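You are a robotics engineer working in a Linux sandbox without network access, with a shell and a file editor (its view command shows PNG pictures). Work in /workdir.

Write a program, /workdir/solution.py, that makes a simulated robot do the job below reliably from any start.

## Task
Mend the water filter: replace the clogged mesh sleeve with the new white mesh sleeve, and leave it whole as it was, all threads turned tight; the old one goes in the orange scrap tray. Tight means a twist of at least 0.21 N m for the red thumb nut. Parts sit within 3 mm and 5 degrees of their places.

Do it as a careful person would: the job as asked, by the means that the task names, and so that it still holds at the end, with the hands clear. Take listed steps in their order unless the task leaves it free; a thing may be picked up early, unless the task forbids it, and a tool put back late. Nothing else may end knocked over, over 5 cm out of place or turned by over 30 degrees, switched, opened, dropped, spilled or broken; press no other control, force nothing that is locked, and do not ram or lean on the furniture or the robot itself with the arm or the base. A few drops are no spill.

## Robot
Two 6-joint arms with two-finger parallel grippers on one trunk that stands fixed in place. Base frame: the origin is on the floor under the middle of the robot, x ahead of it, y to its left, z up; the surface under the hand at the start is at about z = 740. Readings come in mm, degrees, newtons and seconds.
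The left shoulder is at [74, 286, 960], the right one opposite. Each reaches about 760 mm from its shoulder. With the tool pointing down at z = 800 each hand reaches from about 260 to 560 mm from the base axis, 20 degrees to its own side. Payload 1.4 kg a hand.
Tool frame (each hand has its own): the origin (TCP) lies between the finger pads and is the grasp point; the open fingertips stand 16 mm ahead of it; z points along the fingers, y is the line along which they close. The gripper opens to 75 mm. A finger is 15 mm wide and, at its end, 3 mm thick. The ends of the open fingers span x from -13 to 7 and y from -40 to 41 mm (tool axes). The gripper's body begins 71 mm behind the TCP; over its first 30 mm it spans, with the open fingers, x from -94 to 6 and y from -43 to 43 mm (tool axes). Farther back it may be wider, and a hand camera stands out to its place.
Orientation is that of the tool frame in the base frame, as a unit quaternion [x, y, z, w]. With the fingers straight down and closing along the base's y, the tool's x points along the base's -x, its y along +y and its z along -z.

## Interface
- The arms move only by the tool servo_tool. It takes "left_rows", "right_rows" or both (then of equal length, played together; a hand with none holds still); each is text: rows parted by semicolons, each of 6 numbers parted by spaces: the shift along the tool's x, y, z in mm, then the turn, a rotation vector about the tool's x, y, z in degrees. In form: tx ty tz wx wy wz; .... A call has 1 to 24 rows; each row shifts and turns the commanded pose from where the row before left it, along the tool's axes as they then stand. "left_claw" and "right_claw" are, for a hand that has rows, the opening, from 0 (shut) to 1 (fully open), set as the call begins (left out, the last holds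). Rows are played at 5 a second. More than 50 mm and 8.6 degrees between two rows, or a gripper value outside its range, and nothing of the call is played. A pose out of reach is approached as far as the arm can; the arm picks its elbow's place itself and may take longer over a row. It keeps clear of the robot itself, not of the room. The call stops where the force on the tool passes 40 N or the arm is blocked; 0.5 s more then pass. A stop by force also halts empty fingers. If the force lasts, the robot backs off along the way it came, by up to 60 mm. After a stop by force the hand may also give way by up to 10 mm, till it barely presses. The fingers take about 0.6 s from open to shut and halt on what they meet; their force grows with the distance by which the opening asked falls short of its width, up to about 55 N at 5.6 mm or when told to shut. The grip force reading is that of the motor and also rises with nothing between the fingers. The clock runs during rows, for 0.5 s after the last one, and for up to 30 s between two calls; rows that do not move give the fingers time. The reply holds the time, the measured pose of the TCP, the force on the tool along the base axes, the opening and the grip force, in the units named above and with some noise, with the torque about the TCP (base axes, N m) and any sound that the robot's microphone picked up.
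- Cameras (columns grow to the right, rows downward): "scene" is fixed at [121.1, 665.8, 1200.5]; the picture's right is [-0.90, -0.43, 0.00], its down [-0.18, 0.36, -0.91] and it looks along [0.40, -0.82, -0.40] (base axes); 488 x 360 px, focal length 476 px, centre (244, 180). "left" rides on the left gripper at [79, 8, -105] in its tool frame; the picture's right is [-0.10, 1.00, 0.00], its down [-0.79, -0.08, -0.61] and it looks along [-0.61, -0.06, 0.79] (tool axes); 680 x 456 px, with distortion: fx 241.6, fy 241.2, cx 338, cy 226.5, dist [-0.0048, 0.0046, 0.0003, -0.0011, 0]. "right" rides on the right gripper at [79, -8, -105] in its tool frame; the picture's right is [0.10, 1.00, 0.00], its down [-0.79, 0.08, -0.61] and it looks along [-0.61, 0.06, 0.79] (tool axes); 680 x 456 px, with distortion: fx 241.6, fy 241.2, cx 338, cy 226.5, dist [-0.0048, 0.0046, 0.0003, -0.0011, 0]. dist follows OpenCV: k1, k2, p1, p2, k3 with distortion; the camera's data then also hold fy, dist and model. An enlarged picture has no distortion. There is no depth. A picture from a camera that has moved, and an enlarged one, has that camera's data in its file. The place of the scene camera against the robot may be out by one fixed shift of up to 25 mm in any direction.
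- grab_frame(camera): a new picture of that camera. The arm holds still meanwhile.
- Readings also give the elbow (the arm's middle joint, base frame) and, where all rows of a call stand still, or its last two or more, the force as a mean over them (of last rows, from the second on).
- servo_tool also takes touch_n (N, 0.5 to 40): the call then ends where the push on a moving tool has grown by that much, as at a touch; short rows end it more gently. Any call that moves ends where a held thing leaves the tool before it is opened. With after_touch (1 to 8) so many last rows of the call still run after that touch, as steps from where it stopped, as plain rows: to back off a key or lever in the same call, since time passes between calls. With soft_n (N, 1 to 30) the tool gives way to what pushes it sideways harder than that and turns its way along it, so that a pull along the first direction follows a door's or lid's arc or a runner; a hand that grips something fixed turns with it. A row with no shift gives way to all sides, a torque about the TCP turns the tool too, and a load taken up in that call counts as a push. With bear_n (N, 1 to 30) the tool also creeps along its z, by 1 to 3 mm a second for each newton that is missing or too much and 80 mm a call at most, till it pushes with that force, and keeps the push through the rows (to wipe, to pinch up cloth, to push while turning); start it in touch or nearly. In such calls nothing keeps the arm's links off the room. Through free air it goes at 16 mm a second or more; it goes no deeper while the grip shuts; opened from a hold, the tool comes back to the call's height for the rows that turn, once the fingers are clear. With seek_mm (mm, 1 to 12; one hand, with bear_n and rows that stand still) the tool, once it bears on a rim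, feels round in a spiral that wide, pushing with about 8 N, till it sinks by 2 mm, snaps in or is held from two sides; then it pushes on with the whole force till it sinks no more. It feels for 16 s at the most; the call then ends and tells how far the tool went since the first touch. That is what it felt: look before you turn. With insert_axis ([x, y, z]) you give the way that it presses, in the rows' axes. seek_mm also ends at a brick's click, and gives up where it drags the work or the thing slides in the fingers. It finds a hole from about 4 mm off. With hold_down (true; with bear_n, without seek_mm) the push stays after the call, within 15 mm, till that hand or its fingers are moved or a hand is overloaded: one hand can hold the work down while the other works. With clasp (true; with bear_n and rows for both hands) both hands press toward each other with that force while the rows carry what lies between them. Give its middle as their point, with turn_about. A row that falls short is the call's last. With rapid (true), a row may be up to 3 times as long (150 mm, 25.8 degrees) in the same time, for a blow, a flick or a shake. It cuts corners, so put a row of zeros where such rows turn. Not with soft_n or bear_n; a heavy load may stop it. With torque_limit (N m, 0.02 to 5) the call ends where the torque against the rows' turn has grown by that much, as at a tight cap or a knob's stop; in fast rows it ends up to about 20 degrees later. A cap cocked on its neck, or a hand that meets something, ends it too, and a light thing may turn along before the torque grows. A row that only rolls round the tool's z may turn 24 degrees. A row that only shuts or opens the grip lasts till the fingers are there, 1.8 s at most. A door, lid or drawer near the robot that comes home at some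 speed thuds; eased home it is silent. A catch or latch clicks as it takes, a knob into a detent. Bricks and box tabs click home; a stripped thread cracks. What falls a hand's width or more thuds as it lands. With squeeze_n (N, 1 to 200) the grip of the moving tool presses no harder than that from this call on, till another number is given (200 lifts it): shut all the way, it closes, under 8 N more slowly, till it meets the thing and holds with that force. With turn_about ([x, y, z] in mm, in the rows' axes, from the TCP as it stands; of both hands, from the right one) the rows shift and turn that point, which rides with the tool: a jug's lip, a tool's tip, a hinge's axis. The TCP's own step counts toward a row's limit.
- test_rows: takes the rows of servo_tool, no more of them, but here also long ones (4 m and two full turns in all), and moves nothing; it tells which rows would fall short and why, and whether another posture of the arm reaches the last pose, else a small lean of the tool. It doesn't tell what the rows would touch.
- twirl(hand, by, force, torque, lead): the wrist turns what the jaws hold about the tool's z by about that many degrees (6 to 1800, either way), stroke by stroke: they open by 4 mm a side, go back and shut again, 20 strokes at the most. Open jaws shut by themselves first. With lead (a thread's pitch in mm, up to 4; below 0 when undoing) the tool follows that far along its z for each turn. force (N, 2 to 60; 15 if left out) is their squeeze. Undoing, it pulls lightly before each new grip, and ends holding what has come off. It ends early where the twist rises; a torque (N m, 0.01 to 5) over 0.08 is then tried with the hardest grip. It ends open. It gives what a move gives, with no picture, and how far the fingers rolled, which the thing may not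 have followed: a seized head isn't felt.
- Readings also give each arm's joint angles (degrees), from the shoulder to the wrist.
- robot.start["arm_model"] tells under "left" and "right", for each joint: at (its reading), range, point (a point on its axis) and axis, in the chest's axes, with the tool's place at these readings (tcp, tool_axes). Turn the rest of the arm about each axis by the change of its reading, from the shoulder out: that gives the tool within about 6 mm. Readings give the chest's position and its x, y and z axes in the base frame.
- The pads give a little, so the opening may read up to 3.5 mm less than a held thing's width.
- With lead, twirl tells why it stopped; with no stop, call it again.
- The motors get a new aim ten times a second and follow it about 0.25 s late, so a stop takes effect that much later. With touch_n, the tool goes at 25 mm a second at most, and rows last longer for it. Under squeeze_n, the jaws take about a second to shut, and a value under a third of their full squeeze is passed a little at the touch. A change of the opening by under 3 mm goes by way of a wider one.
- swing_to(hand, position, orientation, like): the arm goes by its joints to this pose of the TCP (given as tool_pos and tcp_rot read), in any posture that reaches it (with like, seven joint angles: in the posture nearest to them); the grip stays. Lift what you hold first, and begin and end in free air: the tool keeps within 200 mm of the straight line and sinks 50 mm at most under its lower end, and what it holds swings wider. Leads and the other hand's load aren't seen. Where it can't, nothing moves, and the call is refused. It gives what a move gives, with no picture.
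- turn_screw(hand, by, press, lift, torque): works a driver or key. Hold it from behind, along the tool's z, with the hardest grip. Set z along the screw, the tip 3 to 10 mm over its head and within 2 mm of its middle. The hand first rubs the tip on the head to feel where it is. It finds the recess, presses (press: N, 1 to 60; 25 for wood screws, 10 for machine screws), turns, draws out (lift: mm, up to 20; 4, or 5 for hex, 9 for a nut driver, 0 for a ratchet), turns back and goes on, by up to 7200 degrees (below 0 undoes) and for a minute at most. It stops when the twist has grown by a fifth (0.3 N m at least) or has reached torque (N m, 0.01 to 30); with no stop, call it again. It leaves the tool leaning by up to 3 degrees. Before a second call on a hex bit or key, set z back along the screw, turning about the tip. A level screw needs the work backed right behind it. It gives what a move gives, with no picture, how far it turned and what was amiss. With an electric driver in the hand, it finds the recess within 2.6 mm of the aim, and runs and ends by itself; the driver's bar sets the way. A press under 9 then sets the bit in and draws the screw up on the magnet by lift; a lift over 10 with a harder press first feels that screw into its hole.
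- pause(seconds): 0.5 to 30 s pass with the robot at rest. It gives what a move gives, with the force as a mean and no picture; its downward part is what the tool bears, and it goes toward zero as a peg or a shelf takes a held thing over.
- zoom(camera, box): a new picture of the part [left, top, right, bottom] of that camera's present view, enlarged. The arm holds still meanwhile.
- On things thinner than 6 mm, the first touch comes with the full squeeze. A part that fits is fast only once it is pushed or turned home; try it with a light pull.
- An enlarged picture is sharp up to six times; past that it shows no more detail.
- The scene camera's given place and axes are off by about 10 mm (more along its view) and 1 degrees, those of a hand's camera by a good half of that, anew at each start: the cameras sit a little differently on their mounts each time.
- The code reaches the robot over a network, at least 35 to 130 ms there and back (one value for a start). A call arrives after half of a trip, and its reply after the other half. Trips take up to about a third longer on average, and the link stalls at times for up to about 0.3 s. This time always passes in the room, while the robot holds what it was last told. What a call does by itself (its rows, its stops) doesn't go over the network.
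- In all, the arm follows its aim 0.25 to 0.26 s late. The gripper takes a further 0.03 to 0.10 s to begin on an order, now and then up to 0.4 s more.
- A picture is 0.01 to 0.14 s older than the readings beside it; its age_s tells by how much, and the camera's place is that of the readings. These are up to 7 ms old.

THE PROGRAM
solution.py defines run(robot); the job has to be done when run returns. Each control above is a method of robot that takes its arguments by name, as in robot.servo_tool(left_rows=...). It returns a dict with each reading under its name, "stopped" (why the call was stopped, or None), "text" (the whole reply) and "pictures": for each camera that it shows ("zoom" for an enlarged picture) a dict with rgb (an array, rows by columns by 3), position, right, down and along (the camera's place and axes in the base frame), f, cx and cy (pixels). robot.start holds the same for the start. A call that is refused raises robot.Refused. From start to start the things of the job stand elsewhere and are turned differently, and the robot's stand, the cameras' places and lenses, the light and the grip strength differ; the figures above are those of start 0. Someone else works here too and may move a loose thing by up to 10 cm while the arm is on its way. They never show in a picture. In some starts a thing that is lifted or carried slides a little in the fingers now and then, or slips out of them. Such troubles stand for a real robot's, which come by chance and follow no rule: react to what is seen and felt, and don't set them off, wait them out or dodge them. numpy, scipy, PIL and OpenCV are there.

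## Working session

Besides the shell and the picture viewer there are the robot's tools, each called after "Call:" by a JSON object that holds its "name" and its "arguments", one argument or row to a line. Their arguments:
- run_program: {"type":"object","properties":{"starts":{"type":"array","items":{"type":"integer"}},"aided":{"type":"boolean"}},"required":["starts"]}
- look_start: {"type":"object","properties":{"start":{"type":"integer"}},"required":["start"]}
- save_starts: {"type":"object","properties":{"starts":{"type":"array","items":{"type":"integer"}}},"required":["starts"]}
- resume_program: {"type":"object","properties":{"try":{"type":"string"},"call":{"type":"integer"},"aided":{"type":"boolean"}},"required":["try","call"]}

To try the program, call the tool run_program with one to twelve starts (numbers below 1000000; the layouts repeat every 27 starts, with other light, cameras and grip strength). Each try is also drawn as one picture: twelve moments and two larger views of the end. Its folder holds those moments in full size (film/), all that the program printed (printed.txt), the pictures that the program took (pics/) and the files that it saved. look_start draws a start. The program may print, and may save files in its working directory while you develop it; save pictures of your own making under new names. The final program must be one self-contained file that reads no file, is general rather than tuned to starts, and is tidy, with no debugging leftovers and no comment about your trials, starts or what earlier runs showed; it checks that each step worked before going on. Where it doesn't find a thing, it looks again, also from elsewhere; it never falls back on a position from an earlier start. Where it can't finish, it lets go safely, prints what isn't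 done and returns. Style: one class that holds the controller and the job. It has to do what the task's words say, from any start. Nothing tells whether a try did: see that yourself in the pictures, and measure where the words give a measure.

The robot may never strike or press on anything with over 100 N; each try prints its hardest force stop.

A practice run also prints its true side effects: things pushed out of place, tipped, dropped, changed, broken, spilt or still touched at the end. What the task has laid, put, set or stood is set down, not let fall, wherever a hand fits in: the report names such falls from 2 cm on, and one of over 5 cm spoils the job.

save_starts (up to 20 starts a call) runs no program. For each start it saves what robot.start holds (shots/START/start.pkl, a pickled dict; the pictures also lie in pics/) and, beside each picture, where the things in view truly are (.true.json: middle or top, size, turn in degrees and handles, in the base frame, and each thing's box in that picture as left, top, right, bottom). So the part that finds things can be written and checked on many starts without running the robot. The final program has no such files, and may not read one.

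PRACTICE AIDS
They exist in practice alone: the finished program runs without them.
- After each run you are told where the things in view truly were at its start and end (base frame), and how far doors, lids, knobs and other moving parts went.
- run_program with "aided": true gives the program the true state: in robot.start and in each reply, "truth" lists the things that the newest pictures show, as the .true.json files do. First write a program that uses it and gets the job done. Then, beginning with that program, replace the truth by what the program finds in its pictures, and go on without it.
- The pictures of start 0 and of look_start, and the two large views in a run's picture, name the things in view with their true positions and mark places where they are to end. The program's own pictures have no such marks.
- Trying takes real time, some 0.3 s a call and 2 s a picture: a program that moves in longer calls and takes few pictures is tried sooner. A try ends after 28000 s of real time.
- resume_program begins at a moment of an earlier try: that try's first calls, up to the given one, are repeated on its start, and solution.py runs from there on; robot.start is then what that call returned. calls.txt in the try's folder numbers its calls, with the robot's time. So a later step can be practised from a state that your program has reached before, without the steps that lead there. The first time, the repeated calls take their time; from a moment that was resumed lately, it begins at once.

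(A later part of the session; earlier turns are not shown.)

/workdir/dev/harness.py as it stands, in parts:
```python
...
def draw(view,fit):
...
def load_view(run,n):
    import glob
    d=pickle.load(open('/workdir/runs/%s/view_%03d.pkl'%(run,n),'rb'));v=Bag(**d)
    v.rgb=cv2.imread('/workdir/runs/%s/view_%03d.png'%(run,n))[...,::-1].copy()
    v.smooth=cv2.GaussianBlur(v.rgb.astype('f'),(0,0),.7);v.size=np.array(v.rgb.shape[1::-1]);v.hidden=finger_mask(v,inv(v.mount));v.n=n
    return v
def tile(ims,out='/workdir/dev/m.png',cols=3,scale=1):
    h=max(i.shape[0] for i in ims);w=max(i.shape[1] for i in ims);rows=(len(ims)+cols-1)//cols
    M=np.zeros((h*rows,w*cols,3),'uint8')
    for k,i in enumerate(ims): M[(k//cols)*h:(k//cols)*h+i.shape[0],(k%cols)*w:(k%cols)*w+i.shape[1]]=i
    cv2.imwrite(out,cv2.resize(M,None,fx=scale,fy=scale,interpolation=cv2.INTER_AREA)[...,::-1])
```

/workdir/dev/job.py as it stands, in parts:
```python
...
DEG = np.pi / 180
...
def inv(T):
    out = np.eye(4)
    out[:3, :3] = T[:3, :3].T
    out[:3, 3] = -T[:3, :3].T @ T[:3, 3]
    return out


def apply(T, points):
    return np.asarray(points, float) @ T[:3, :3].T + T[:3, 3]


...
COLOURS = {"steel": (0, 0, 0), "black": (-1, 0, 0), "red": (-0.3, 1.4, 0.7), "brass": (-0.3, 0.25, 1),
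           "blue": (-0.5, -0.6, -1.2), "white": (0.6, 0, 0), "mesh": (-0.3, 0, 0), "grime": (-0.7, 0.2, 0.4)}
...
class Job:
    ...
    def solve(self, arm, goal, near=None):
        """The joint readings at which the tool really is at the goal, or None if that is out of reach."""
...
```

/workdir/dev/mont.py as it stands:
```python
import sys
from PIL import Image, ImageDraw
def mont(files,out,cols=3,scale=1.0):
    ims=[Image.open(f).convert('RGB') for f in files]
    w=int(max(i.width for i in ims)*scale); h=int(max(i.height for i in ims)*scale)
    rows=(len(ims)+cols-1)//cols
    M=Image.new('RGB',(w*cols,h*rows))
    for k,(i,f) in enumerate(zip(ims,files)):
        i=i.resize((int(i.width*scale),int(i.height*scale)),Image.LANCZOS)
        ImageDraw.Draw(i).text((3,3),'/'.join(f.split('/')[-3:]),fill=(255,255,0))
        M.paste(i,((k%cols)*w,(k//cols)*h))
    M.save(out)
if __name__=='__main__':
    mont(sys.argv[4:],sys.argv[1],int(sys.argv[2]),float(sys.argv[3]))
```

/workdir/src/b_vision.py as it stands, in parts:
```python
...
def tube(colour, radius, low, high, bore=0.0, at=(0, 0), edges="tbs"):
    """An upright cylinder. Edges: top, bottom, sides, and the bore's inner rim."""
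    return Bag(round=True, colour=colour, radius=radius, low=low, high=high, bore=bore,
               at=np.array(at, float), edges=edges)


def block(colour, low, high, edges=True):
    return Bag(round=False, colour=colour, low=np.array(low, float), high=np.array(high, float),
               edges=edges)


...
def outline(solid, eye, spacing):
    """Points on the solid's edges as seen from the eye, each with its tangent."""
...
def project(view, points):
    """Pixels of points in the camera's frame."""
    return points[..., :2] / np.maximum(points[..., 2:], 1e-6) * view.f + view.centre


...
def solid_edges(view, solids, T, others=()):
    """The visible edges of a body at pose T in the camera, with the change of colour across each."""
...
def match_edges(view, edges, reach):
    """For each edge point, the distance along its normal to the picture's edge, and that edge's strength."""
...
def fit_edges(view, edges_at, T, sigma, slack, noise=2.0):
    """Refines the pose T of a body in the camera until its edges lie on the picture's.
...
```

Call:
{"name": "run_program", "arguments": {
  "starts": [1,5,14,16]
}}

```text
start 1: the program ran to its end; ended at 338 s after 160 calls; force stops 0; side effects: none; picture: runs/013_start1/film.png
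truly, at the start (base frame, mm): 
truly, at the end (base frame, mm): white mesh sleeve middle [433.0, -106.0, 776.0], turned 38.0 degrees; coarse strainer middle [440.0, 60.0, 820.0], turned -90.0 degrees; filter cover middle [297.0, -113.0, 767.0], turned 134.0 degrees; red thumb nut middle [307.0, 115.0, 749.0], turned 164.0 degrees; red thumb nut middle [311.0, -17.0, 749.0], turned -106.0 degrees; clogged mesh sleeve middle [440.0, 60.0, 792.0], turned -90.0 degrees; scrap tray top [404.0, 297.0, 744.0], turned -123.0 degrees; filter body middle [440.0, 60.0, 781.0], turned -90.0 degrees; filter leaflet middle [672.0, 99.0, 873.0], turned -89.0 degrees; folded teal t-shirt middle [360.0, -512.0, 771.0], turned -89.0 degrees; folded teal t-shirt middle [363.0, -508.0, 750.0], turned -91.0 degrees; orange scrap tray middle [404.0, 297.0, 755.0], turned -123.0 degrees; hold-down bar middle [430.0, 445.0, 748.0], turned 2.0 degrees; red tea towel middle [630.0, -419.0, 758.0]
t tcp [268.97 128.21 976.95] off [-1.03 -1.79  1.95] [ 0.18 -0.17 -0.13] lag [-0.11 -0.74  0.63 -0.67 -0.46 -0.02] F [ 2.7 -0.2  1.5] M [ 0.02  0.03 -0.01] op 74.9 0.1
right [  1.16 -11.47   5.45  -0.37   0.26  -1.44  -1.14   0.5    0.55  -0.49  -0.78  -1.47  -0.13  -3.08  -0.88  -0.25   0.05  -0.35] 6
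#41  right tcp [ 271.57 -130.73  976.52] off [ 1.57 -0.83  1.52] [-0.05 -0.45 -0.25] lag [-0.13 -0.77  0.59 -0.45 -0.71 -0.1 ] F [1.6 1.  1.5] M [-0.02  0.   -0.02] op 74.7 0.0
#42 anchored right tcp [ 271.48 -130.53  976.52] off [ 1.48 -0.63  1.52] [-0.05 -0.45 -0.25] lag [-0.17 -0.78  0.6  -0.45 -0.71 -0.14] F [1.1 1.8 0.4] M [-0.03  0.   -0.01] op 74.7 0.0
#43  right tcp [ 271.41 -130.25  943.66] off [ 1.37 -0.29 -1.34] [ 0.29  0.13 -0.25] lag [-0.13  0.42  0.66 -0.48 -0.66 -0.03] F [ 0.6 -0.4  0.6] M [-0.04 -0.02  0.  ] op 74.7 0.1
[446.86  43.77 740.  ] -1.8885989597845565 [[   1.      0.      0.    432.74]
 [  -0.      1.      0.   -125.3 ]
 [   0.      0.      1.    740.35]
 [   0.      0.      0.      1.  ]]
MARK cal call 43 t 64.9
right nut right [445.31  42.4  738.82] -2.137986421194217
MARK roff call 72 t 149.0
[312.75 -29.5  744.23]
MARK r call 81 t 163.7
left nut left [445.31  42.56 739.4 ] -1.7522785953908628
MARK loff call 113 t 257.1
[313.44 102.68 743.71]
MARK l call 123 t 274.1
1.9967045805923884 -31.752278595390862 10 left
#128  left tcp [447.38  43.13 834.79] off [ 0.33 -1.13 -0.25] [ 0.35  0.19 -0.06] lag [-0.24  0.54  1.02 -0.87  0.38 -0.52] F [ 0.6 -0.1  1.5] M [-0.02  0.03  0.  ] op 74.6 0.1
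#129  left tcp [447.28  43.84 833.3 ] off [ 0.23 -0.43 -1.74] [ 0.24  0.22 -0.05] lag [-0.21  0.51  0.72 -0.57  0.28 -0.49] F [ 1.1 -1.2  3.5] M [-0.01  0.1   0.  ] op 57.6 51.2
MARK cov call 129 t 284.6
#130  left tcp [446.75  44.56 850.54] off [-0.3  0.3 -2.5] [ 0.22  0.58 -0.05] lag [-0.17 -1.59 -0.43  0.51  0.28 -0.44] F [ 0.  -0.4 -1.5] M [-0.02 -0.04  0.  ] op 57.6 50.6
#132  left tcp [446.22  44.89 868.25] off [-1.02  0.34 -2.79] [0.16 0.72 0.07] lag [-0.25 -1.59 -0.51  0.44  0.19 -0.39] F [ 1.3 -0.1 -1.6] M [-0.03 -0.02 -0.01] op 57.6 51.1
#134  left tcp [446.81  44.94 887.  ] off [-0.35  0.51 -2.04] [ 0.11  0.61 -0.04] lag [-0.18 -1.54 -0.42  0.42  0.16 -0.43] F [-0.5  0.  -2.1] M [-0.06  0.   -0.01] op 57.6 50.8
#136  left tcp [447.97  43.99 904.87] off [ 0.81 -0.44 -2.17] [0.23 0.58 0.06] lag [-0.15 -1.9   0.16  0.23  0.29 -0.3 ] F [-0.3  0.  -1.7] M [-0.01 -0.02  0.01] op 57.6 50.8
MARK open call 147 t 310.6
MARK seen call 160 t 337.6

start 5: the program ran to its end; ended at 333 s after 158 calls; force stops 0; side effects: none; picture: runs/013_start5/film.png
truly, at the start (base frame, mm): 
truly, at the end (base frame, mm): 
] off [ 0.35 -0.26  1.67] [ 0.11 -0.05  0.41] lag [-0.3  -0.97  0.78 -0.74 -0.43 -0.11] F [ 1.1 -1.7  1.2] M [0.01 0.04 0.01] op 74.8 0.0
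right [ -0.48 -14.19   1.23  -0.22  -0.05  -0.43  -0.94   0.29  -0.09   0.36  -1.35  -1.89   4.18   1.33  -6.37   0.38  -0.01   0.04] 6
#40  right tcp [ 269.08 -129.32  976.7 ] off [-0.1  -0.39  1.7 ] [-0.18 -0.07 -0.12] lag [-0.19 -0.73  0.52 -0.65 -0.39 -0.29] F [2.  1.6 1.1] M [-0.05  0.    0.02] op 75.0 0.1
#41 anchored right tcp [ 268.67 -129.72  975.61] off [-0.51 -0.79  0.61] [-0.07  0.05 -0.12] lag [-0.19 -0.76  0.28 -0.54 -0.42 -0.28] F [1.8 1.2 0.7] M [-0.06 -0.02 -0.03] op 75.0 0.0
#42  right tcp [ 269.67 -129.03  944.51] off [ 0.25  0.2  -0.49] [ 0.16  0.27 -0.13] lag [-0.17  0.56  0.67 -0.68 -0.47 -0.19] F [-0.3 -0.2  1.4] M [-0.04  0.05 -0.01] op 75.0 0.1
[ 438.68 -106.75  740.  ] -0.41306575255355027 [[  1.     0.     0.   578.95]
 [ -0.     1.     0.   -69.41]
 [  0.     0.     1.   737.83]
 [  0.     0.     0.     1.  ]]
MARK cal call 42 t 62.3
right nut right [ 437.34 -107.54  739.48] -0.5477280045147976
MARK roff call 71 t 149.5
[ 318.81 -176.78  743.55]
MARK r call 80 t 164.2
left nut right [ 438.25 -108.79  740.6 ] -0.24160070045740623
MARK loff call 111 t 255.6
[316.56 -29.16 742.54]
MARK l call 120 t 271.3
1.9994651589773833 29.758399299542592 10 right
#128  right tcp [ 440.64 -105.67  828.92] off [ 2.29  2.96 -5.96] [-0.32  0.18  0.13] lag [ 0.1  -0.44  1.35 -0.22  0.29  0.03] F [0.5 1.6 1.1] M [-0.02  0.01 -0.01] op 74.5 0.0
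#129  right tcp [ 440.53 -106.08  827.53] off [ 2.17  2.55 -7.36] [-0.32  0.18  0.13] lag [ 0.14 -0.48  1.09  0.08  0.3   0.07] F [ 0.1 -1.1  2. ] M [0.01 0.1  0.03] op 57.4 50.9
MARK cov call 129 t 287.5
#130  right tcp [ 440.89 -106.25  843.24] off [ 2.61  2.24 -9.64] [-0.31  0.54  0.02] lag [ 0.15 -2.89  0.11  1.31  0.29  0.16] F [ 0.3  1.  -2.3] M [ 0.03 -0.03 -0.04] op 57.4 51.8
#132  right tcp [ 440.42 -106.44  861.55] off [ 2.14  2.05 -9.33] [-0.33  0.66  0.05] lag [ 0.12 -2.8   0.01  1.2   0.31  0.08] F [-0.5  1.  -2.8] M [ 0.07 -0.04  0.  ] op 57.4 51.4
#134  right tcp [ 440.52 -106.66  879.36] off [ 2.28  1.76 -9.53] [-0.33  0.66  0.05] lag [ 0.13 -2.72 -0.18  1.31  0.31  0.07] F [-0.3  0.  -2. ] M [ 0.04 -0.05  0.02] op 57.4 51.5
#136  right tcp [ 440.56 -106.26  896.76] off [  2.32   2.15 -10.13] [-0.35  0.65 -0.09] lag [ 0.04 -2.7  -0.35  1.47  0.3   0.11] F [ 0.6  0.2 -2. ] M [-0.02  0.01  0.01] op 57.4 51.7
MARK open call 146 t 310.2
MARK seen call 158 t 333.3

start 14: the program ran to its end; ended at 332 s after 157 calls; force stops 0; side effects: none; picture: runs/013_start14/film.png
truly, at the start (base frame, mm): white mesh sleeve middle [304.0, -227.0, 776.0], turned -123.0 degrees; filter cover middle [390.0, 10.0, 822.0], turned -90.0 degrees; red thumb nut middle [390.0, 80.0, 813.0], turned -90.0 degrees; red thumb nut middle [390.0, -60.0, 813.0], turned -90.0 degrees; scrap tray top [317.0, 213.0, 744.0], turned -84.0 degrees; filter body middle [390.0, 10.0, 781.0], turned -90.0 degrees; orange scrap tray middle [317.0, 213.0, 755.0], turned -84.0 degrees; filter leaflet middle [644.0, -39.0, 873.0], turned -96.0 degrees; hold-down bar middle [380.0, 395.0, 748.0], turned 2.0 degrees
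truly, at the end (base frame, mm): white mesh sleeve middle [304.0, -227.0, 776.0], turned -123.0 degrees; coarse strainer middle [390.0, 10.0, 820.0], turned -91.0 degrees; filter cover middle [476.0, 245.0, 767.0], turned -91.0 degrees; red thumb nut middle [261.0, 68.0, 749.0], turned 152.0 degrees; red thumb nut middle [257.0, -63.0, 749.0], turned -116.0 degrees; clogged mesh sleeve middle [390.0, 10.0, 792.0], turned -91.0 degrees; scrap tray top [317.0, 213.0, 744.0], turned -84.0 degrees; filter body middle [390.0, 10.0, 781.0], turned -90.0 degrees; filter leaflet middle [644.0, -39.0, 873.0], turned -96.0 degrees; orange scrap tray middle [317.0, 213.0, 755.0], turned -84.0 degrees; folded teal t-shirt middle [311.0, -562.0, 771.0], turned -89.0 degrees; folded teal t-shirt middle [314.0, -558.0, 750.0], turned -91.0 degrees; red tea towel middle [580.0, -469.0, 758.0]; hold-down bar middle [380.0, 395.0, 748.0], turned 2.0 degrees
t tcp [271.37 129.8  976.39] off [ 1.37 -0.09  1.39] [-0.03 -0.64  0.13] lag [-0.36 -0.73  0.55 -0.33 -0.87 -0.46] F [ 1.4 -1.7 -0.4] M [0.01 0.01 0.01] op 74.6 0.1
right [-20.07   0.58   3.23  -0.38   0.04  -2.54   0.37   0.2   -0.27  -3.35   0.93  -5.12  -0.6    0.05   3.96   0.28   0.08   0.31] 6
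#41  right tcp [ 269.75 -130.51  976.64] off [-0.25 -0.61  1.64] [-0.26 -0.17 -0.43] lag [-0.19 -0.6   0.35 -0.5  -0.38  0.01] F [1.2 1.6 0.7] M [-0.01  0.04 -0.01] op 74.3 0.0
#42 anchored right tcp [ 269.75 -130.61  976.64] off [-0.25 -0.72  1.64] [-0.26 -0.17 -0.43] lag [-0.17 -0.59  0.34 -0.5  -0.38  0.03] F [1.1 1.9 1. ] M [-0.05  0.04 -0.01] op 74.3 0.1
#43  right tcp [ 269.32 -131.02  943.67] off [-0.79 -0.9  -1.33] [ 0.21  0.39 -0.3 ] lag [-0.08  0.71  0.28 -0.57 -0.46  0.13] F [0.  0.1 0.8] M [-0.04  0.03  0.02] op 74.3 0.0
[385.39   8.43 740.  ] -2.1088034998231615 [[   1.     -0.      0.    288.5 ]
 [   0.      1.      0.   -224.9 ]
 [   0.      0.      1.    738.58]
 [   0.      0.      0.      1.  ]]
MARK cal call 43 t 68.1
right nut right [384.25   7.72 739.72] -2.3529478760192934
MARK roff call 72 t 153.1
[249.26 -61.39 741.84]
MARK r call 81 t 166.5
left nut left [383.47   7.71 740.08] -2.2729824378025674
MARK loff call 113 t 260.2
[256.    71.91 743.48]
MARK l call 123 t 278.6
1.9791886454544503 -32.27298243780257 10 left
#128  left tcp [387.02   7.74 835.89] off [ 1.71 -1.02  0.71] [-0.18  0.06 -0.34] lag [-0.17  0.48  1.37 -1.06 -0.05 -0.77] F [-0.3 -1.1  2.1] M [0.06 0.05 0.01] op 74.9 0.0
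#129  left tcp [387.02   8.42 834.79] off [ 1.73 -0.31 -0.39] [-0.13  0.18 -0.12] lag [-0.1   0.39  1.25 -0.97  0.02 -0.48] F [-1.   0.8  2.6] M [-0.07  0.04 -0.03] op 57.7 58.7
MARK cov call 129 t 289.4
#130  left tcp [386.46   8.76 849.87] off [ 1.17  0.04 -3.31] [-0.04  0.51 -0.14] lag [-0.07 -1.86 -0.13  0.56  0.16 -0.46] F [-0.5 -0.7 -1.5] M [-0.02 -0.02  0.03] op 57.7 59.0
#132  left tcp [386.12   9.18 868.27] off [ 0.83  0.46 -2.91] [-0.04  0.51 -0.14] lag [-0.07 -1.7  -0.34  0.6   0.16 -0.46] F [ 0.   0.3 -1.9] M [-0.05 -0.03  0.04] op 57.7 58.7
#134  left tcp [386.45   9.07 887.66] off [ 1.16  0.34 -1.52] [ 0.    0.62 -0.03] lag [-0.04 -1.84  0.22  0.08  0.21 -0.33] F [ 0.5  0.3 -1.9] M [-0.04 -0.07 -0.01] op 57.7 59.0
#136  left tcp [386.03   9.92 903.66] off [ 0.73  1.18 -3.52] [-0.08  0.76 -0.13] lag [-0.02 -1.82 -0.29  0.41  0.14 -0.41] F [-0.2  0.5 -1.2] M [-0.04 -0.02  0.05] op 57.7 58.3
MARK open call 145 t 310.1
MARK seen call 157 t 332.4

start 16: the program ran to its end; ended at 318 s after 148 calls; force stops 0; side effects: none; picture: runs/013_start16/film.png
truly, at the start (base frame, mm): white mesh sleeve middle [504.0, -83.0, 776.0], turned -56.0 degrees; filter cover middle [390.0, 10.0, 822.0], turned -90.0 degrees; red thumb nut middle [390.0, 80.0, 813.0], turned -90.0 degrees; red thumb nut middle [390.0, -60.0, 813.0], turned -90.0 degrees; scrap tray top [347.0, 255.0, 744.0], turned -115.0 degrees; folded teal t-shirt middle [311.0, -562.0, 771.0], turned -89.0 degrees; folded teal t-shirt middle [314.0, -558.0, 750.0], turned -91.0 degrees; filter body middle [390.0, 10.0, 781.0], turned -90.0 degrees; orange scrap tray middle [347.0, 255.0, 755.0], turned -115.0 degrees; red tea towel middle [580.0, -469.0, 758.0]; hold-down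 bar middle [380.0, 395.0, 748.0], turned 2.0 degrees
truly, at the end (base frame, mm): 
.44  0.12] F [-1.3  0.   0.7] M [-0.03  0.03 -0.02] op 75.0 0.1
[385.08  18.62 740.  ] -2.9181651061033627 [[  1.    -0.     0.   494.59]
 [  0.     1.     0.   -82.13]
 [  0.     0.     1.   737.21]
 [  0.     0.     0.     1.  ]]
MARK cal call 43 t 67.2
right nut right [382.87  18.05 739.26] -2.9343595462165397
MARK roff call 75 t 158.8
[251.48 -45.13 744.21]
MARK r call 84 t 172.6
left nut left [384.05  17.57 740.1 ] -2.6065791995822627
MARK loff call 116 t 267.7
[253.2   90.01 742.51]
MARK l call 126 t 286.4
1.981222520150891 -32.606579199582264 10 left
#131  left tcp [384.22  17.62 834.82] off [-0.9  -1.38 -0.87] [ 0.16  0.11 -0.04] lag [-0.33  0.74  0.54 -0.5   0.31 -0.38] F [ 1.4 -1.8  1.6] M [0.03 0.05 0.02] op 74.4 0.0
#132  left tcp [384.33  18.1  833.81] off [-0.78 -0.88 -1.88] [-0.05  0.18  0.08] lag [-0.36  0.63  0.5  -0.44  0.11 -0.29] F [-0.5  0.4  3.8] M [ 0.01 -0.08  0.  ] op 57.7 58.1
MARK cov call 132 t 297.2
#133  left tcp [384.67  18.64 849.78] off [-0.45 -0.35 -3.91] [-0.21  0.46 -0.02] lag [-0.33 -1.66 -0.61  0.85 -0.02 -0.37] F [-0.1  0.  -1.4] M [-0.01 -0.01  0.03] op 57.7 58.1
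#135  left tcp [384.58  18.49 867.37] off [-1.   -0.99 -4.32] [-0.28  0.6   0.1 ] lag [-0.46 -1.82 -0.43  0.68 -0.1  -0.4 ] F [ 0.6 -0.6 -2.4] M [-0.03 -0.01  0.01] op 57.7 57.9
#137  left tcp [384.92  18.31 886.41] off [-0.39 -0.88 -3.28] [-0.21  0.46  0.09] lag [-0.38 -1.68 -0.43  0.7  -0.03 -0.34] F [ 0.3 -0.8 -2.3] M [-0.03 -0.04 -0.01] op 57.7 57.7
#139  left tcp [385.47  17.63 904.81] off [ 0.17 -1.56 -2.88] [-0.21  0.46  0.09] lag [-0.4  -1.9   0.03  0.45 -0.04 -0.37] F [ 0.8  0.  -2.4] M [ 0.   -0.03  0.01] op 57.7 58.2
MARK open call 148 t 317.9
Traceback (most recent call last):
  File "solution.py", line 5, in run
    try: go(j)
         ~~^^^
  File "solution.py", line 22, in go
    F=j.filter;side=HANDS[a.hand];j.lift(a,110)
                                  ~~~~~~^^^^^^^
  File "/workdir/dev/job.py", line 631, in lift
    return self.glide(arm, raised(self.tool(arm, arm.want), height), pace, **options)
           ~~~~~~~~~~^^^^^^^^^^^^^^^^^^^^^^^^^^^^^^^^^^^^^^^^^^^^^^^^^^^^^^^^^^^^^^^^
  File "/workdir/dev/job.py", line 628, in glide
    return self.follow(arm, self.line(arm, arm.want, goal, pace), **options)
                            ~~~~~~~~~^^^^^^^^^^^^^^^^^^^^^^^^^^^
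  File "/workdir/dev/job.py", line 623, in line
    raise RuntimeError("a pose is out of the %s arm's reach" % arm.hand)
RuntimeError: a pose is out of the left arm's reach
```

```bash
cd /workdir; ls runs/013_start1/view_1[3-6]*.png runs/013_start14/view_1[4-6]*.png; python3 dev/mont.py dev/m.png 2 1 runs/013_start1/view_{137,151,153,156,158,160}.png
```

```text
runs/013_start1/view_131.png
runs/013_start1/view_133.png
runs/013_start1/view_135.png
runs/013_start1/view_137.png
runs/013_start1/view_138.png
runs/013_start1/view_142.png
runs/013_start1/view_151.png
runs/013_start1/view_153.png
runs/013_start1/view_156.png
runs/013_start1/view_158.png
runs/013_start1/view_160.png
runs/013_start14/view_140.png
runs/013_start14/view_148.png
runs/013_start14/view_150.png
runs/013_start14/view_153.png
runs/013_start14/view_155.png
runs/013_start14/view_157.png
```

View /workdir/dev/m.png

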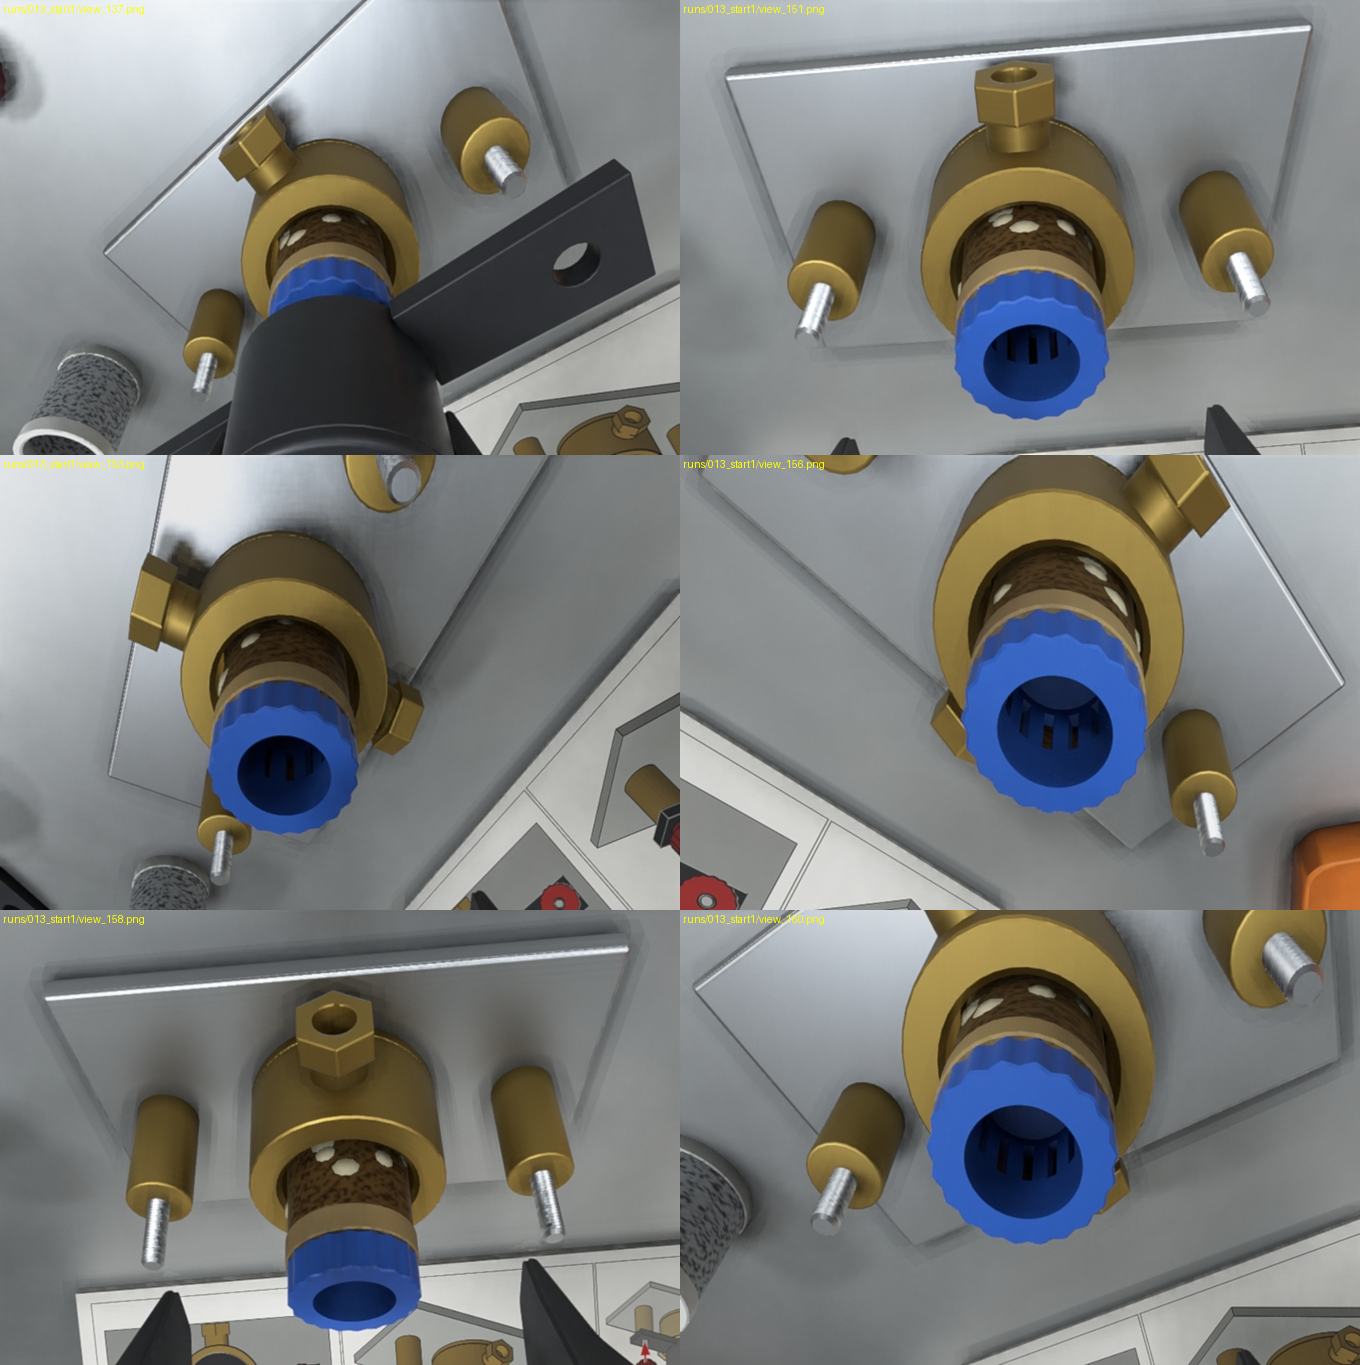

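View /workdir/runs/013_start1/film.png

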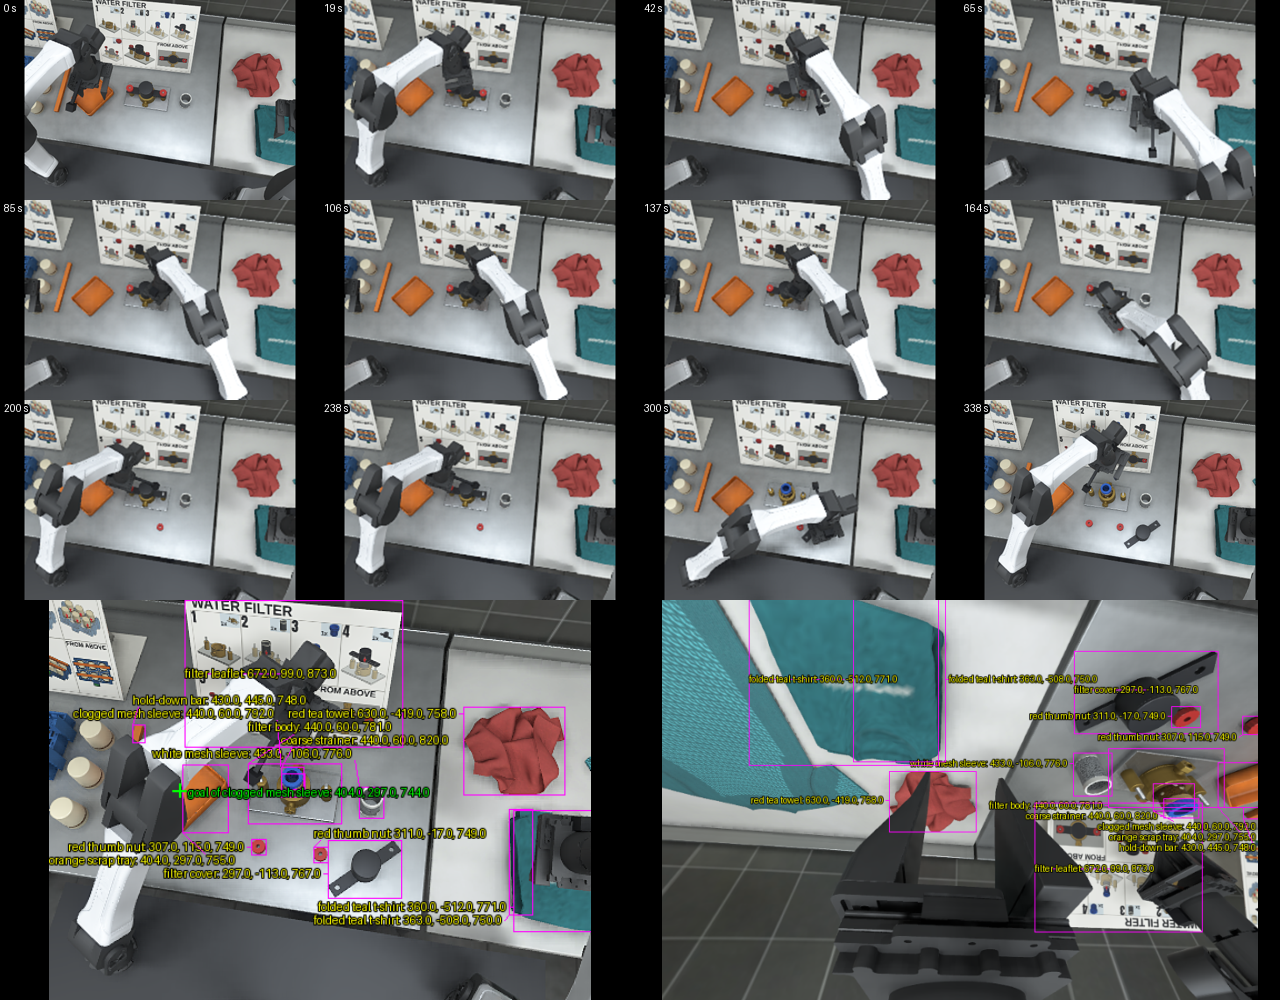

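```bash
cd /workdir; cat dev/ba.py; python3 - <<'E'
import pickle
d=pickle.load(open('runs/013_start1/view_158.pkl','rb'));print(d['truth'])
E
cat shots/1/pics/*right*.true.json 2>/dev/null | head -c 2500; ls shots/1 shots/1/pics; python3 dev/mont.py dev/m.png 3 0.7 runs/013_start1/fit_{073,077,114,119,138,142}_1.jpg  runs/013_start1/view_{131,133,135}.png
```

```text
import sys,pickle; sys.path.insert(0,'/workdir/dev')
from eng import *
def adjust(views,model,D,free,iters=4,rng=(6,4,3,3),sig=[20,20,20,.1,.1,.1]):
    """views: list of [v,T] or [v,T,model,others]"""
    D=dict(D)
    for it in range(iters):
        A=np.eye(len(free))*1e-2;b=np.zeros(len(free));good=[]
        for vw in views:
            v=vw[0];md=vw[2] if len(vw)>2 else model;others=vw[3] if len(vw)>3 else ()
            m=md(D);T,S=fit(v,m,vw[1],sig,others,ranges=(rng[it],)*2);vw[1]=T;o=inv(T)[:3,3];good.append(S['good'].mean())
            def pts(D2): return np.vstack([outline(s,o,2.0,r)[0] for s,r in zip(md(D2),m)])[S['idx']]
            P=pts(D);Q=apply(T,P);res=((S['tgt']-project(v,Q))*S['n']).sum(1)
            gq=np.c_[S['n'],-(S['n']*Q[:,:2]).sum(1)/Q[:,2]]*v['f']/Q[:,2:];go=gq@T[:3,:3];J=np.c_[go,np.cross(P,go)]
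            K=np.stack([((pts({**D,k:D[k]+.01})-P)*go).sum(1)/.01 for k in free],1)
            w=S['w0']/(1+(res/(rng[it]/2))**2)**2
            H=J.T@(J*w[:,None])+np.diag(1/np.array(sig)**2);C=J.T@(K*w[:,None]);G=C.T@np.linalg.inv(H)
            A+=K.T@(K*w[:,None])-G@C;b+=K.T@(w*res)-G@(J.T@(w*res))
        x=np.linalg.solve(A,b)
        for k,d in zip(free,x): D[k]=round(float(D[k]+d),2)
        print(np.mean(good).round(3),D)
    return D
if __name__=='__main__':
    from fit1 import model,DIM
    V=pickle.load(open('dev/views1.pkl','rb'))
    views=[[{k:x for k,x in e['pic'].items() if k!='ch'},T] for r,e,T in V]; del V
    DIM.update(zb=50,rb=35,zn0=71)
    D=adjust(views[::2],model,DIM,[k for k in DIM if k not in('zn',)],6,(8,8,6,4,3,3))
    ims=[]
    for v,T in views[0:60:7][:9]:
        T,S=fit(v,model(D),T,[20,20,20,.1,.1,.1]);ims.append(draw(v,S))
    tile(ims,'dev/m.png')
None
shots/1:
pics
start.pkl

shots/1/pics:
000_left.json
000_left.png
000_right.json
000_right.png
000_scene.json
000_scene.pngTraceback (most recent call last):
  File "/workdir/dev/mont.py", line 14, in <module>
    mont(sys.argv[4:],sys.argv[1],int(sys.argv[2]),float(sys.argv[3]))
    ~~~~^^^^^^^^^^^^^^^^^^^^^^^^^^^^^^^^^^^^^^^^^^^^^^^^^^^^^^^^^^^^^^
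  File "/workdir/dev/mont.py", line 4, in mont
    ims=[Image.open(f).convert('RGB') for f in files]
         ~~~~~~~~~~^^^
    fp = builtins.open(filename, "rb")
FileNotFoundError: [Errno 2] No such file or directory: 'runs/013_start1/fit_077_1.jpg'
```

View /workdir/dev/m.png

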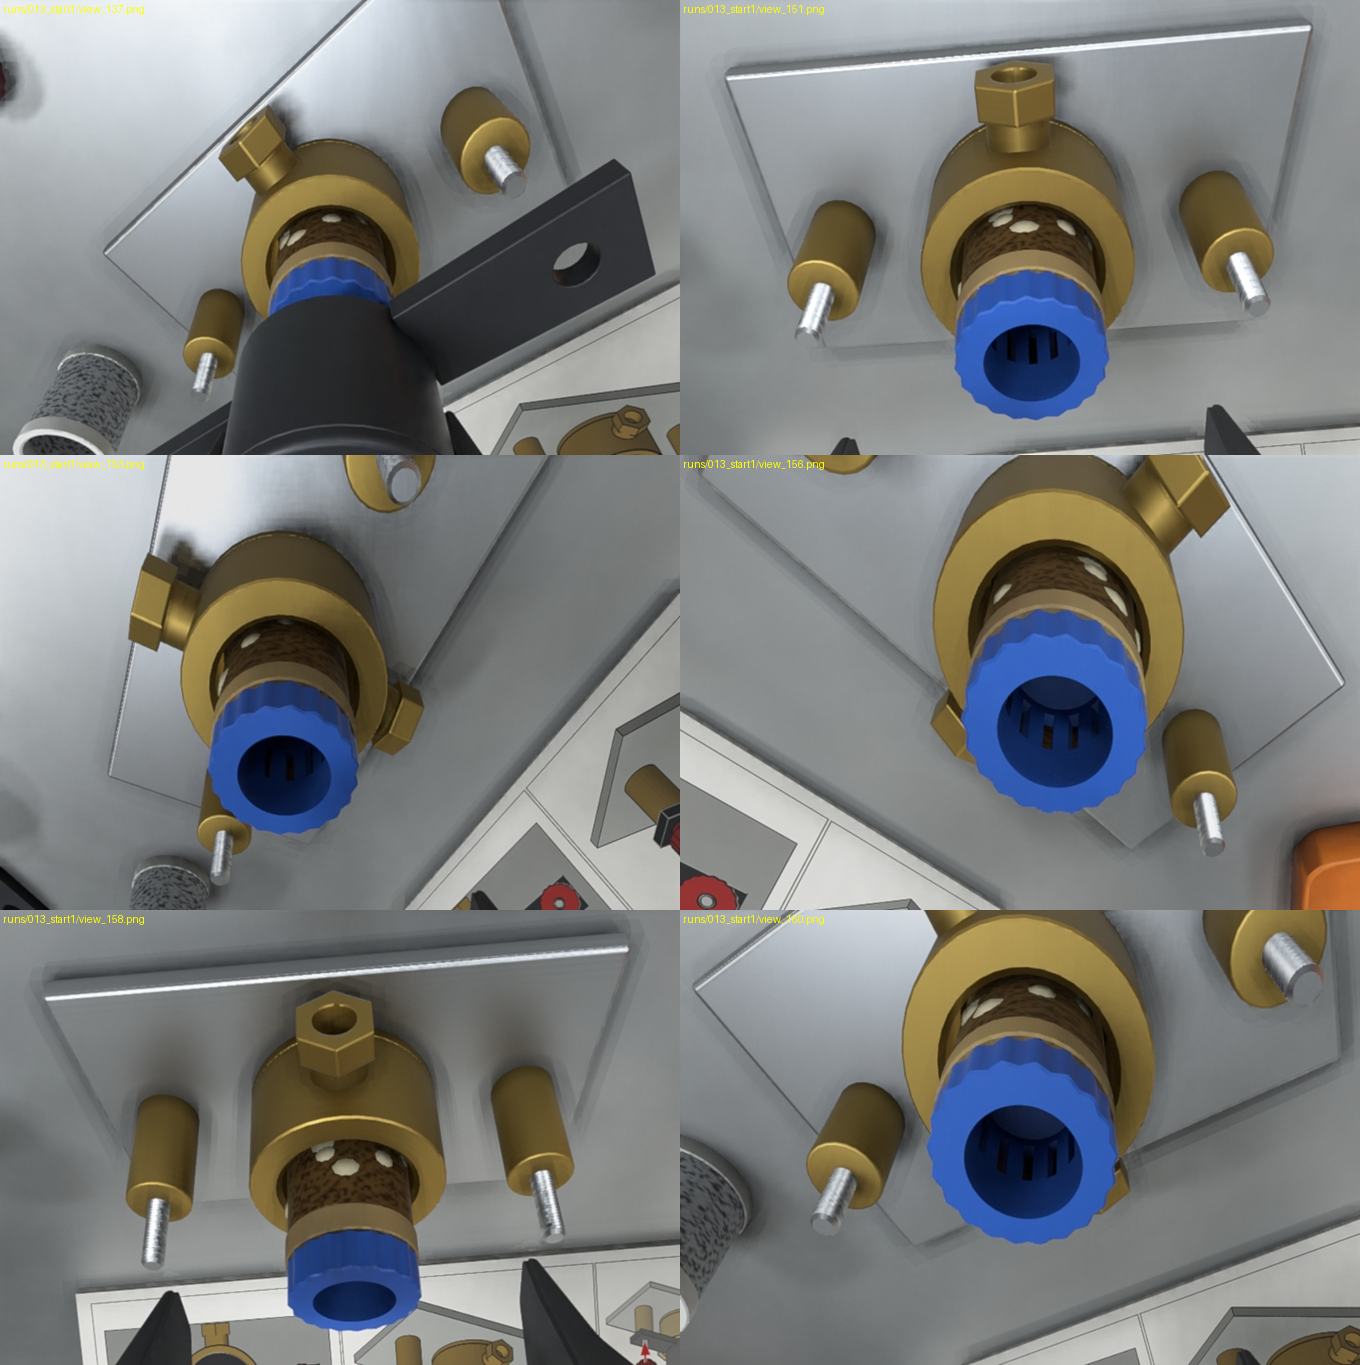

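```bash
cd /workdir; cat > dev/dims.py <<'E'
from harness import *
from scipy.spatial import cKDTree
def adjust(views,D,free,iters=4,slack=3):
    """views: list of Bag(v,T,model,others,sigma)"""
    D=dict(D)
    for it in range(iters):
        A=np.eye(len(free))*0.05;b=np.zeros(len(free));sh=[]
        for w in views:
            v=w.v;sol=w.model(D);sig=getattr(w,'sigma',[8,8,8,3,3,3])
            f=fit_edges(v,lambda T:solid_edges(v,sol,T,getattr(w,'others',())),w.T,sig,slack if it else 8);w.fit=f;sh.append(f.share)
            if f.share<0.3: continue
            w.T=T=f.T;e=f.edges;eye=inv(T)[:3,3]
            dist,strength=match_edges(v,e,5);found=e.pixels+e.normals*dist[:,None]
            Q=apply(T,e.points);res=((found-project(v,Q))*e.normals).sum(1)
            pull=np.column_stack([e.normals,-(e.normals*Q[:,:2]).sum(1)/Q[:,2]]);pull=(pull*v.f/Q[:,2:])@T[:3,:3]
            J=np.hstack([pull,np.cross(e.points,pull)*DEG])
            base=[outline(s,eye,0.3) for s in sol];trees=[cKDTree(o[:,:3]) if len(o) else None for o in base]
            K=np.zeros((len(res),len(free)))
            for k,name in enumerate(free):
                for i,s in enumerate(w.model({**D,name:D[name]+1e-4})):
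                    m=e.owner==i
                    if not m.any(): continue
                    o=outline(s,eye,0.3)
                    if len(o)!=len(base[i]): o=outline(w.model({**D,name:D[name]-1e-4})[i],eye,0.3);sg=-1
                    else: sg=1
                    if len(o)!=len(base[i]): continue
                    idx=trees[i].query(e.points[m])[1];K[m,k]=sg*((o-base[i])[idx,:3]*pull[m]).sum(1)/1e-4
            wt=np.clip(strength/.15,0,1)*(strength>.03)*np.where(e.signed,1,.4)/(1+(res/2)**2)**2/4
            H=J.T@(J*wt[:,None])+np.diag(1/np.square(sig));C=J.T@(K*wt[:,None]);G=C.T@np.linalg.inv(H)
            A+=K.T@(K*wt[:,None])-G@C;b+=K.T@(wt*res)-G@(J.T@(wt*res))
        x=np.linalg.solve(A,b)
        for k,d in zip(free,x): D[k]=round(float(D[k]+d),2)
        print(np.round(sh,2),D)
    print(dict(zip(free,np.sqrt(np.diag(np.linalg.inv(A))).round(2).tolist())))
    return D
E
cat > dev/d1.py <<'E'
from dims import *
COLOURS['tan']=(-0.2,0.25,0.6)
def model(D):
    g=Bag(**D)
    s=[block('steel',(-g.px,-g.py,0),(g.px,g.py,g.pz)),tube('brass',g.rb,g.pz,g.zb,bore=g.bore,edges='tbsi'),block("brass", (-62, -14, 18), (-25, 14, 46), edges=False),block("brass", (25, -14, 18), (62, 14, 46), edges=False)]
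    for y in(-70,70): s+=[tube('brass',g.rp,g.pz,g.zp,at=(0,y)),tube('white',g.rs,g.zp,g.zs,at=(0,y),edges='ts')]
    s+=[tube('grime',g.rm,16,g.z1,edges='s'),tube('tan',g.rr,g.z1,g.z2,edges='bs'),tube('blue',g.rh,g.z2,g.z3,bore=g.hb,edges='tbsi')]
    return s
D=dict(px=54.5,py=94.5,pz=10,rb=35.9,zb=55,bore=26,rp=11.9,zp=56,rs=3.5,zs=82,rm=21.5,rr=22.5,z1=80,z2=88,z3=104,rh=23,hb=15)
V=[]
for run,ns in(('013_start1',(151,153,156,158,160)),('013_start14',(148,150,153,155,157)),('013_start5',(149,151,154,156,158))):
    for n in ns:
        try: v=load_view(run,n)
        except Exception: continue
        V.append(Bag(v=v,T=inv(v.camera)@v.filter,model=model))
D=adjust(V,D,[k for k in D if k!='pz'],6)
tile([draw(w.v,w.fit) for w in V[:6]],cols=2)
E
cd dev; OMP_NUM_THREADS=1 python3 d1.py
```

```text
[0.52 0.55 0.59 0.46 0.51 0.59 0.51 0.57 0.48 0.55 0.57 0.62 0.56 0.45 0.56] {'px': 54.41, 'py': 94.02, 'pz': 10, 'rb': 35.89, 'zb': 54.25, 'bore': 25.99, 'rp': 11.84, 'zp': 54.45, 'rs': 3.56, 'zs': 80.91, 'rm': 21.75, 'rr': 22.61, 'z1': 78.4, 'z2': 87.3, 'z3': 102.61, 'rh': 22.87, 'hb': 14.73}
[0.65 0.63 0.67 0.52 0.62 0.67 0.59 0.68 0.56 0.62 0.65 0.67 0.67 0.55 0.61] {'px': 54.34, 'py': 93.64, 'pz': 10, 'rb': 35.9, 'zb': 53.47, 'bore': 26.02, 'rp': 11.83, 'zp': 53.37, 'rs': 3.63, 'zs': 79.76, 'rm': 21.92, 'rr': 22.78, 'z1': 77.32, 'z2': 87.35, 'z3': 101.11, 'rh': 22.76, 'hb': 14.49}
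[0.76 0.69 0.68 0.67 0.66 0.73 0.63 0.71 0.67 0.66 0.71 0.69 0.7  0.68 0.66] {'px': 54.37, 'py': 93.47, 'pz': 10, 'rb': 35.92, 'zb': 53.08, 'bore': 26.05, 'rp': 11.83, 'zp': 52.94, 'rs': 3.69, 'zs': 79.02, 'rm': 22.0, 'rr': 22.91, 'z1': 76.92, 'z2': 87.06, 'z3': 100.31, 'rh': 22.58, 'hb': 14.29}
[0.78 0.75 0.73 0.74 0.74 0.76 0.67 0.74 0.72 0.69 0.75 0.7  0.74 0.75 0.72] {'px': 54.39, 'py': 93.38, 'pz': 10, 'rb': 35.93, 'zb': 52.85, 'bore': 26.08, 'rp': 11.84, 'zp': 52.72, 'rs': 3.73, 'zs': 78.61, 'rm': 22.05, 'rr': 22.95, 'z1': 76.64, 'z2': 86.77, 'z3': 99.88, 'rh': 22.43, 'hb': 14.13}
[0.82 0.81 0.79 0.79 0.8  0.78 0.7  0.77 0.73 0.72 0.73 0.71 0.74 0.74 0.73] {'px': 54.4, 'py': 93.32, 'pz': 10, 'rb': 35.93, 'zb': 52.69, 'bore': 26.08, 'rp': 11.84, 'zp': 52.58, 'rs': 3.76, 'zs': 78.38, 'rm': 22.07, 'rr': 22.94, 'z1': 76.41, 'z2': 86.44, 'z3': 99.63, 'rh': 22.32, 'hb': 14.03}
[0.82 0.83 0.82 0.8  0.83 0.79 0.81 0.78 0.76 0.71 0.74 0.71 0.73 0.75 0.74] {'px': 54.4, 'py': 93.29, 'pz': 10, 'rb': 35.93, 'zb': 52.6, 'bore': 26.09, 'rp': 11.84, 'zp': 52.48, 'rs': 3.77, 'zs': 78.23, 'rm': 22.08, 'rr': 22.93, 'z1': 76.23, 'z2': 86.2, 'z3': 99.48, 'rh': 22.24, 'hb': 13.96}
{'px': 0.04, 'py': 0.07, 'rb': 0.02, 'zb': 0.12, 'bore': 0.04, 'rp': 0.02, 'zp': 0.12, 'rs': 0.03, 'zs': 0.19, 'rm': 0.15, 'rr': 0.05, 'z1': 0.18, 'z2': 0.17, 'z3': 0.14, 'rh': 0.03, 'hb': 0.05}
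```

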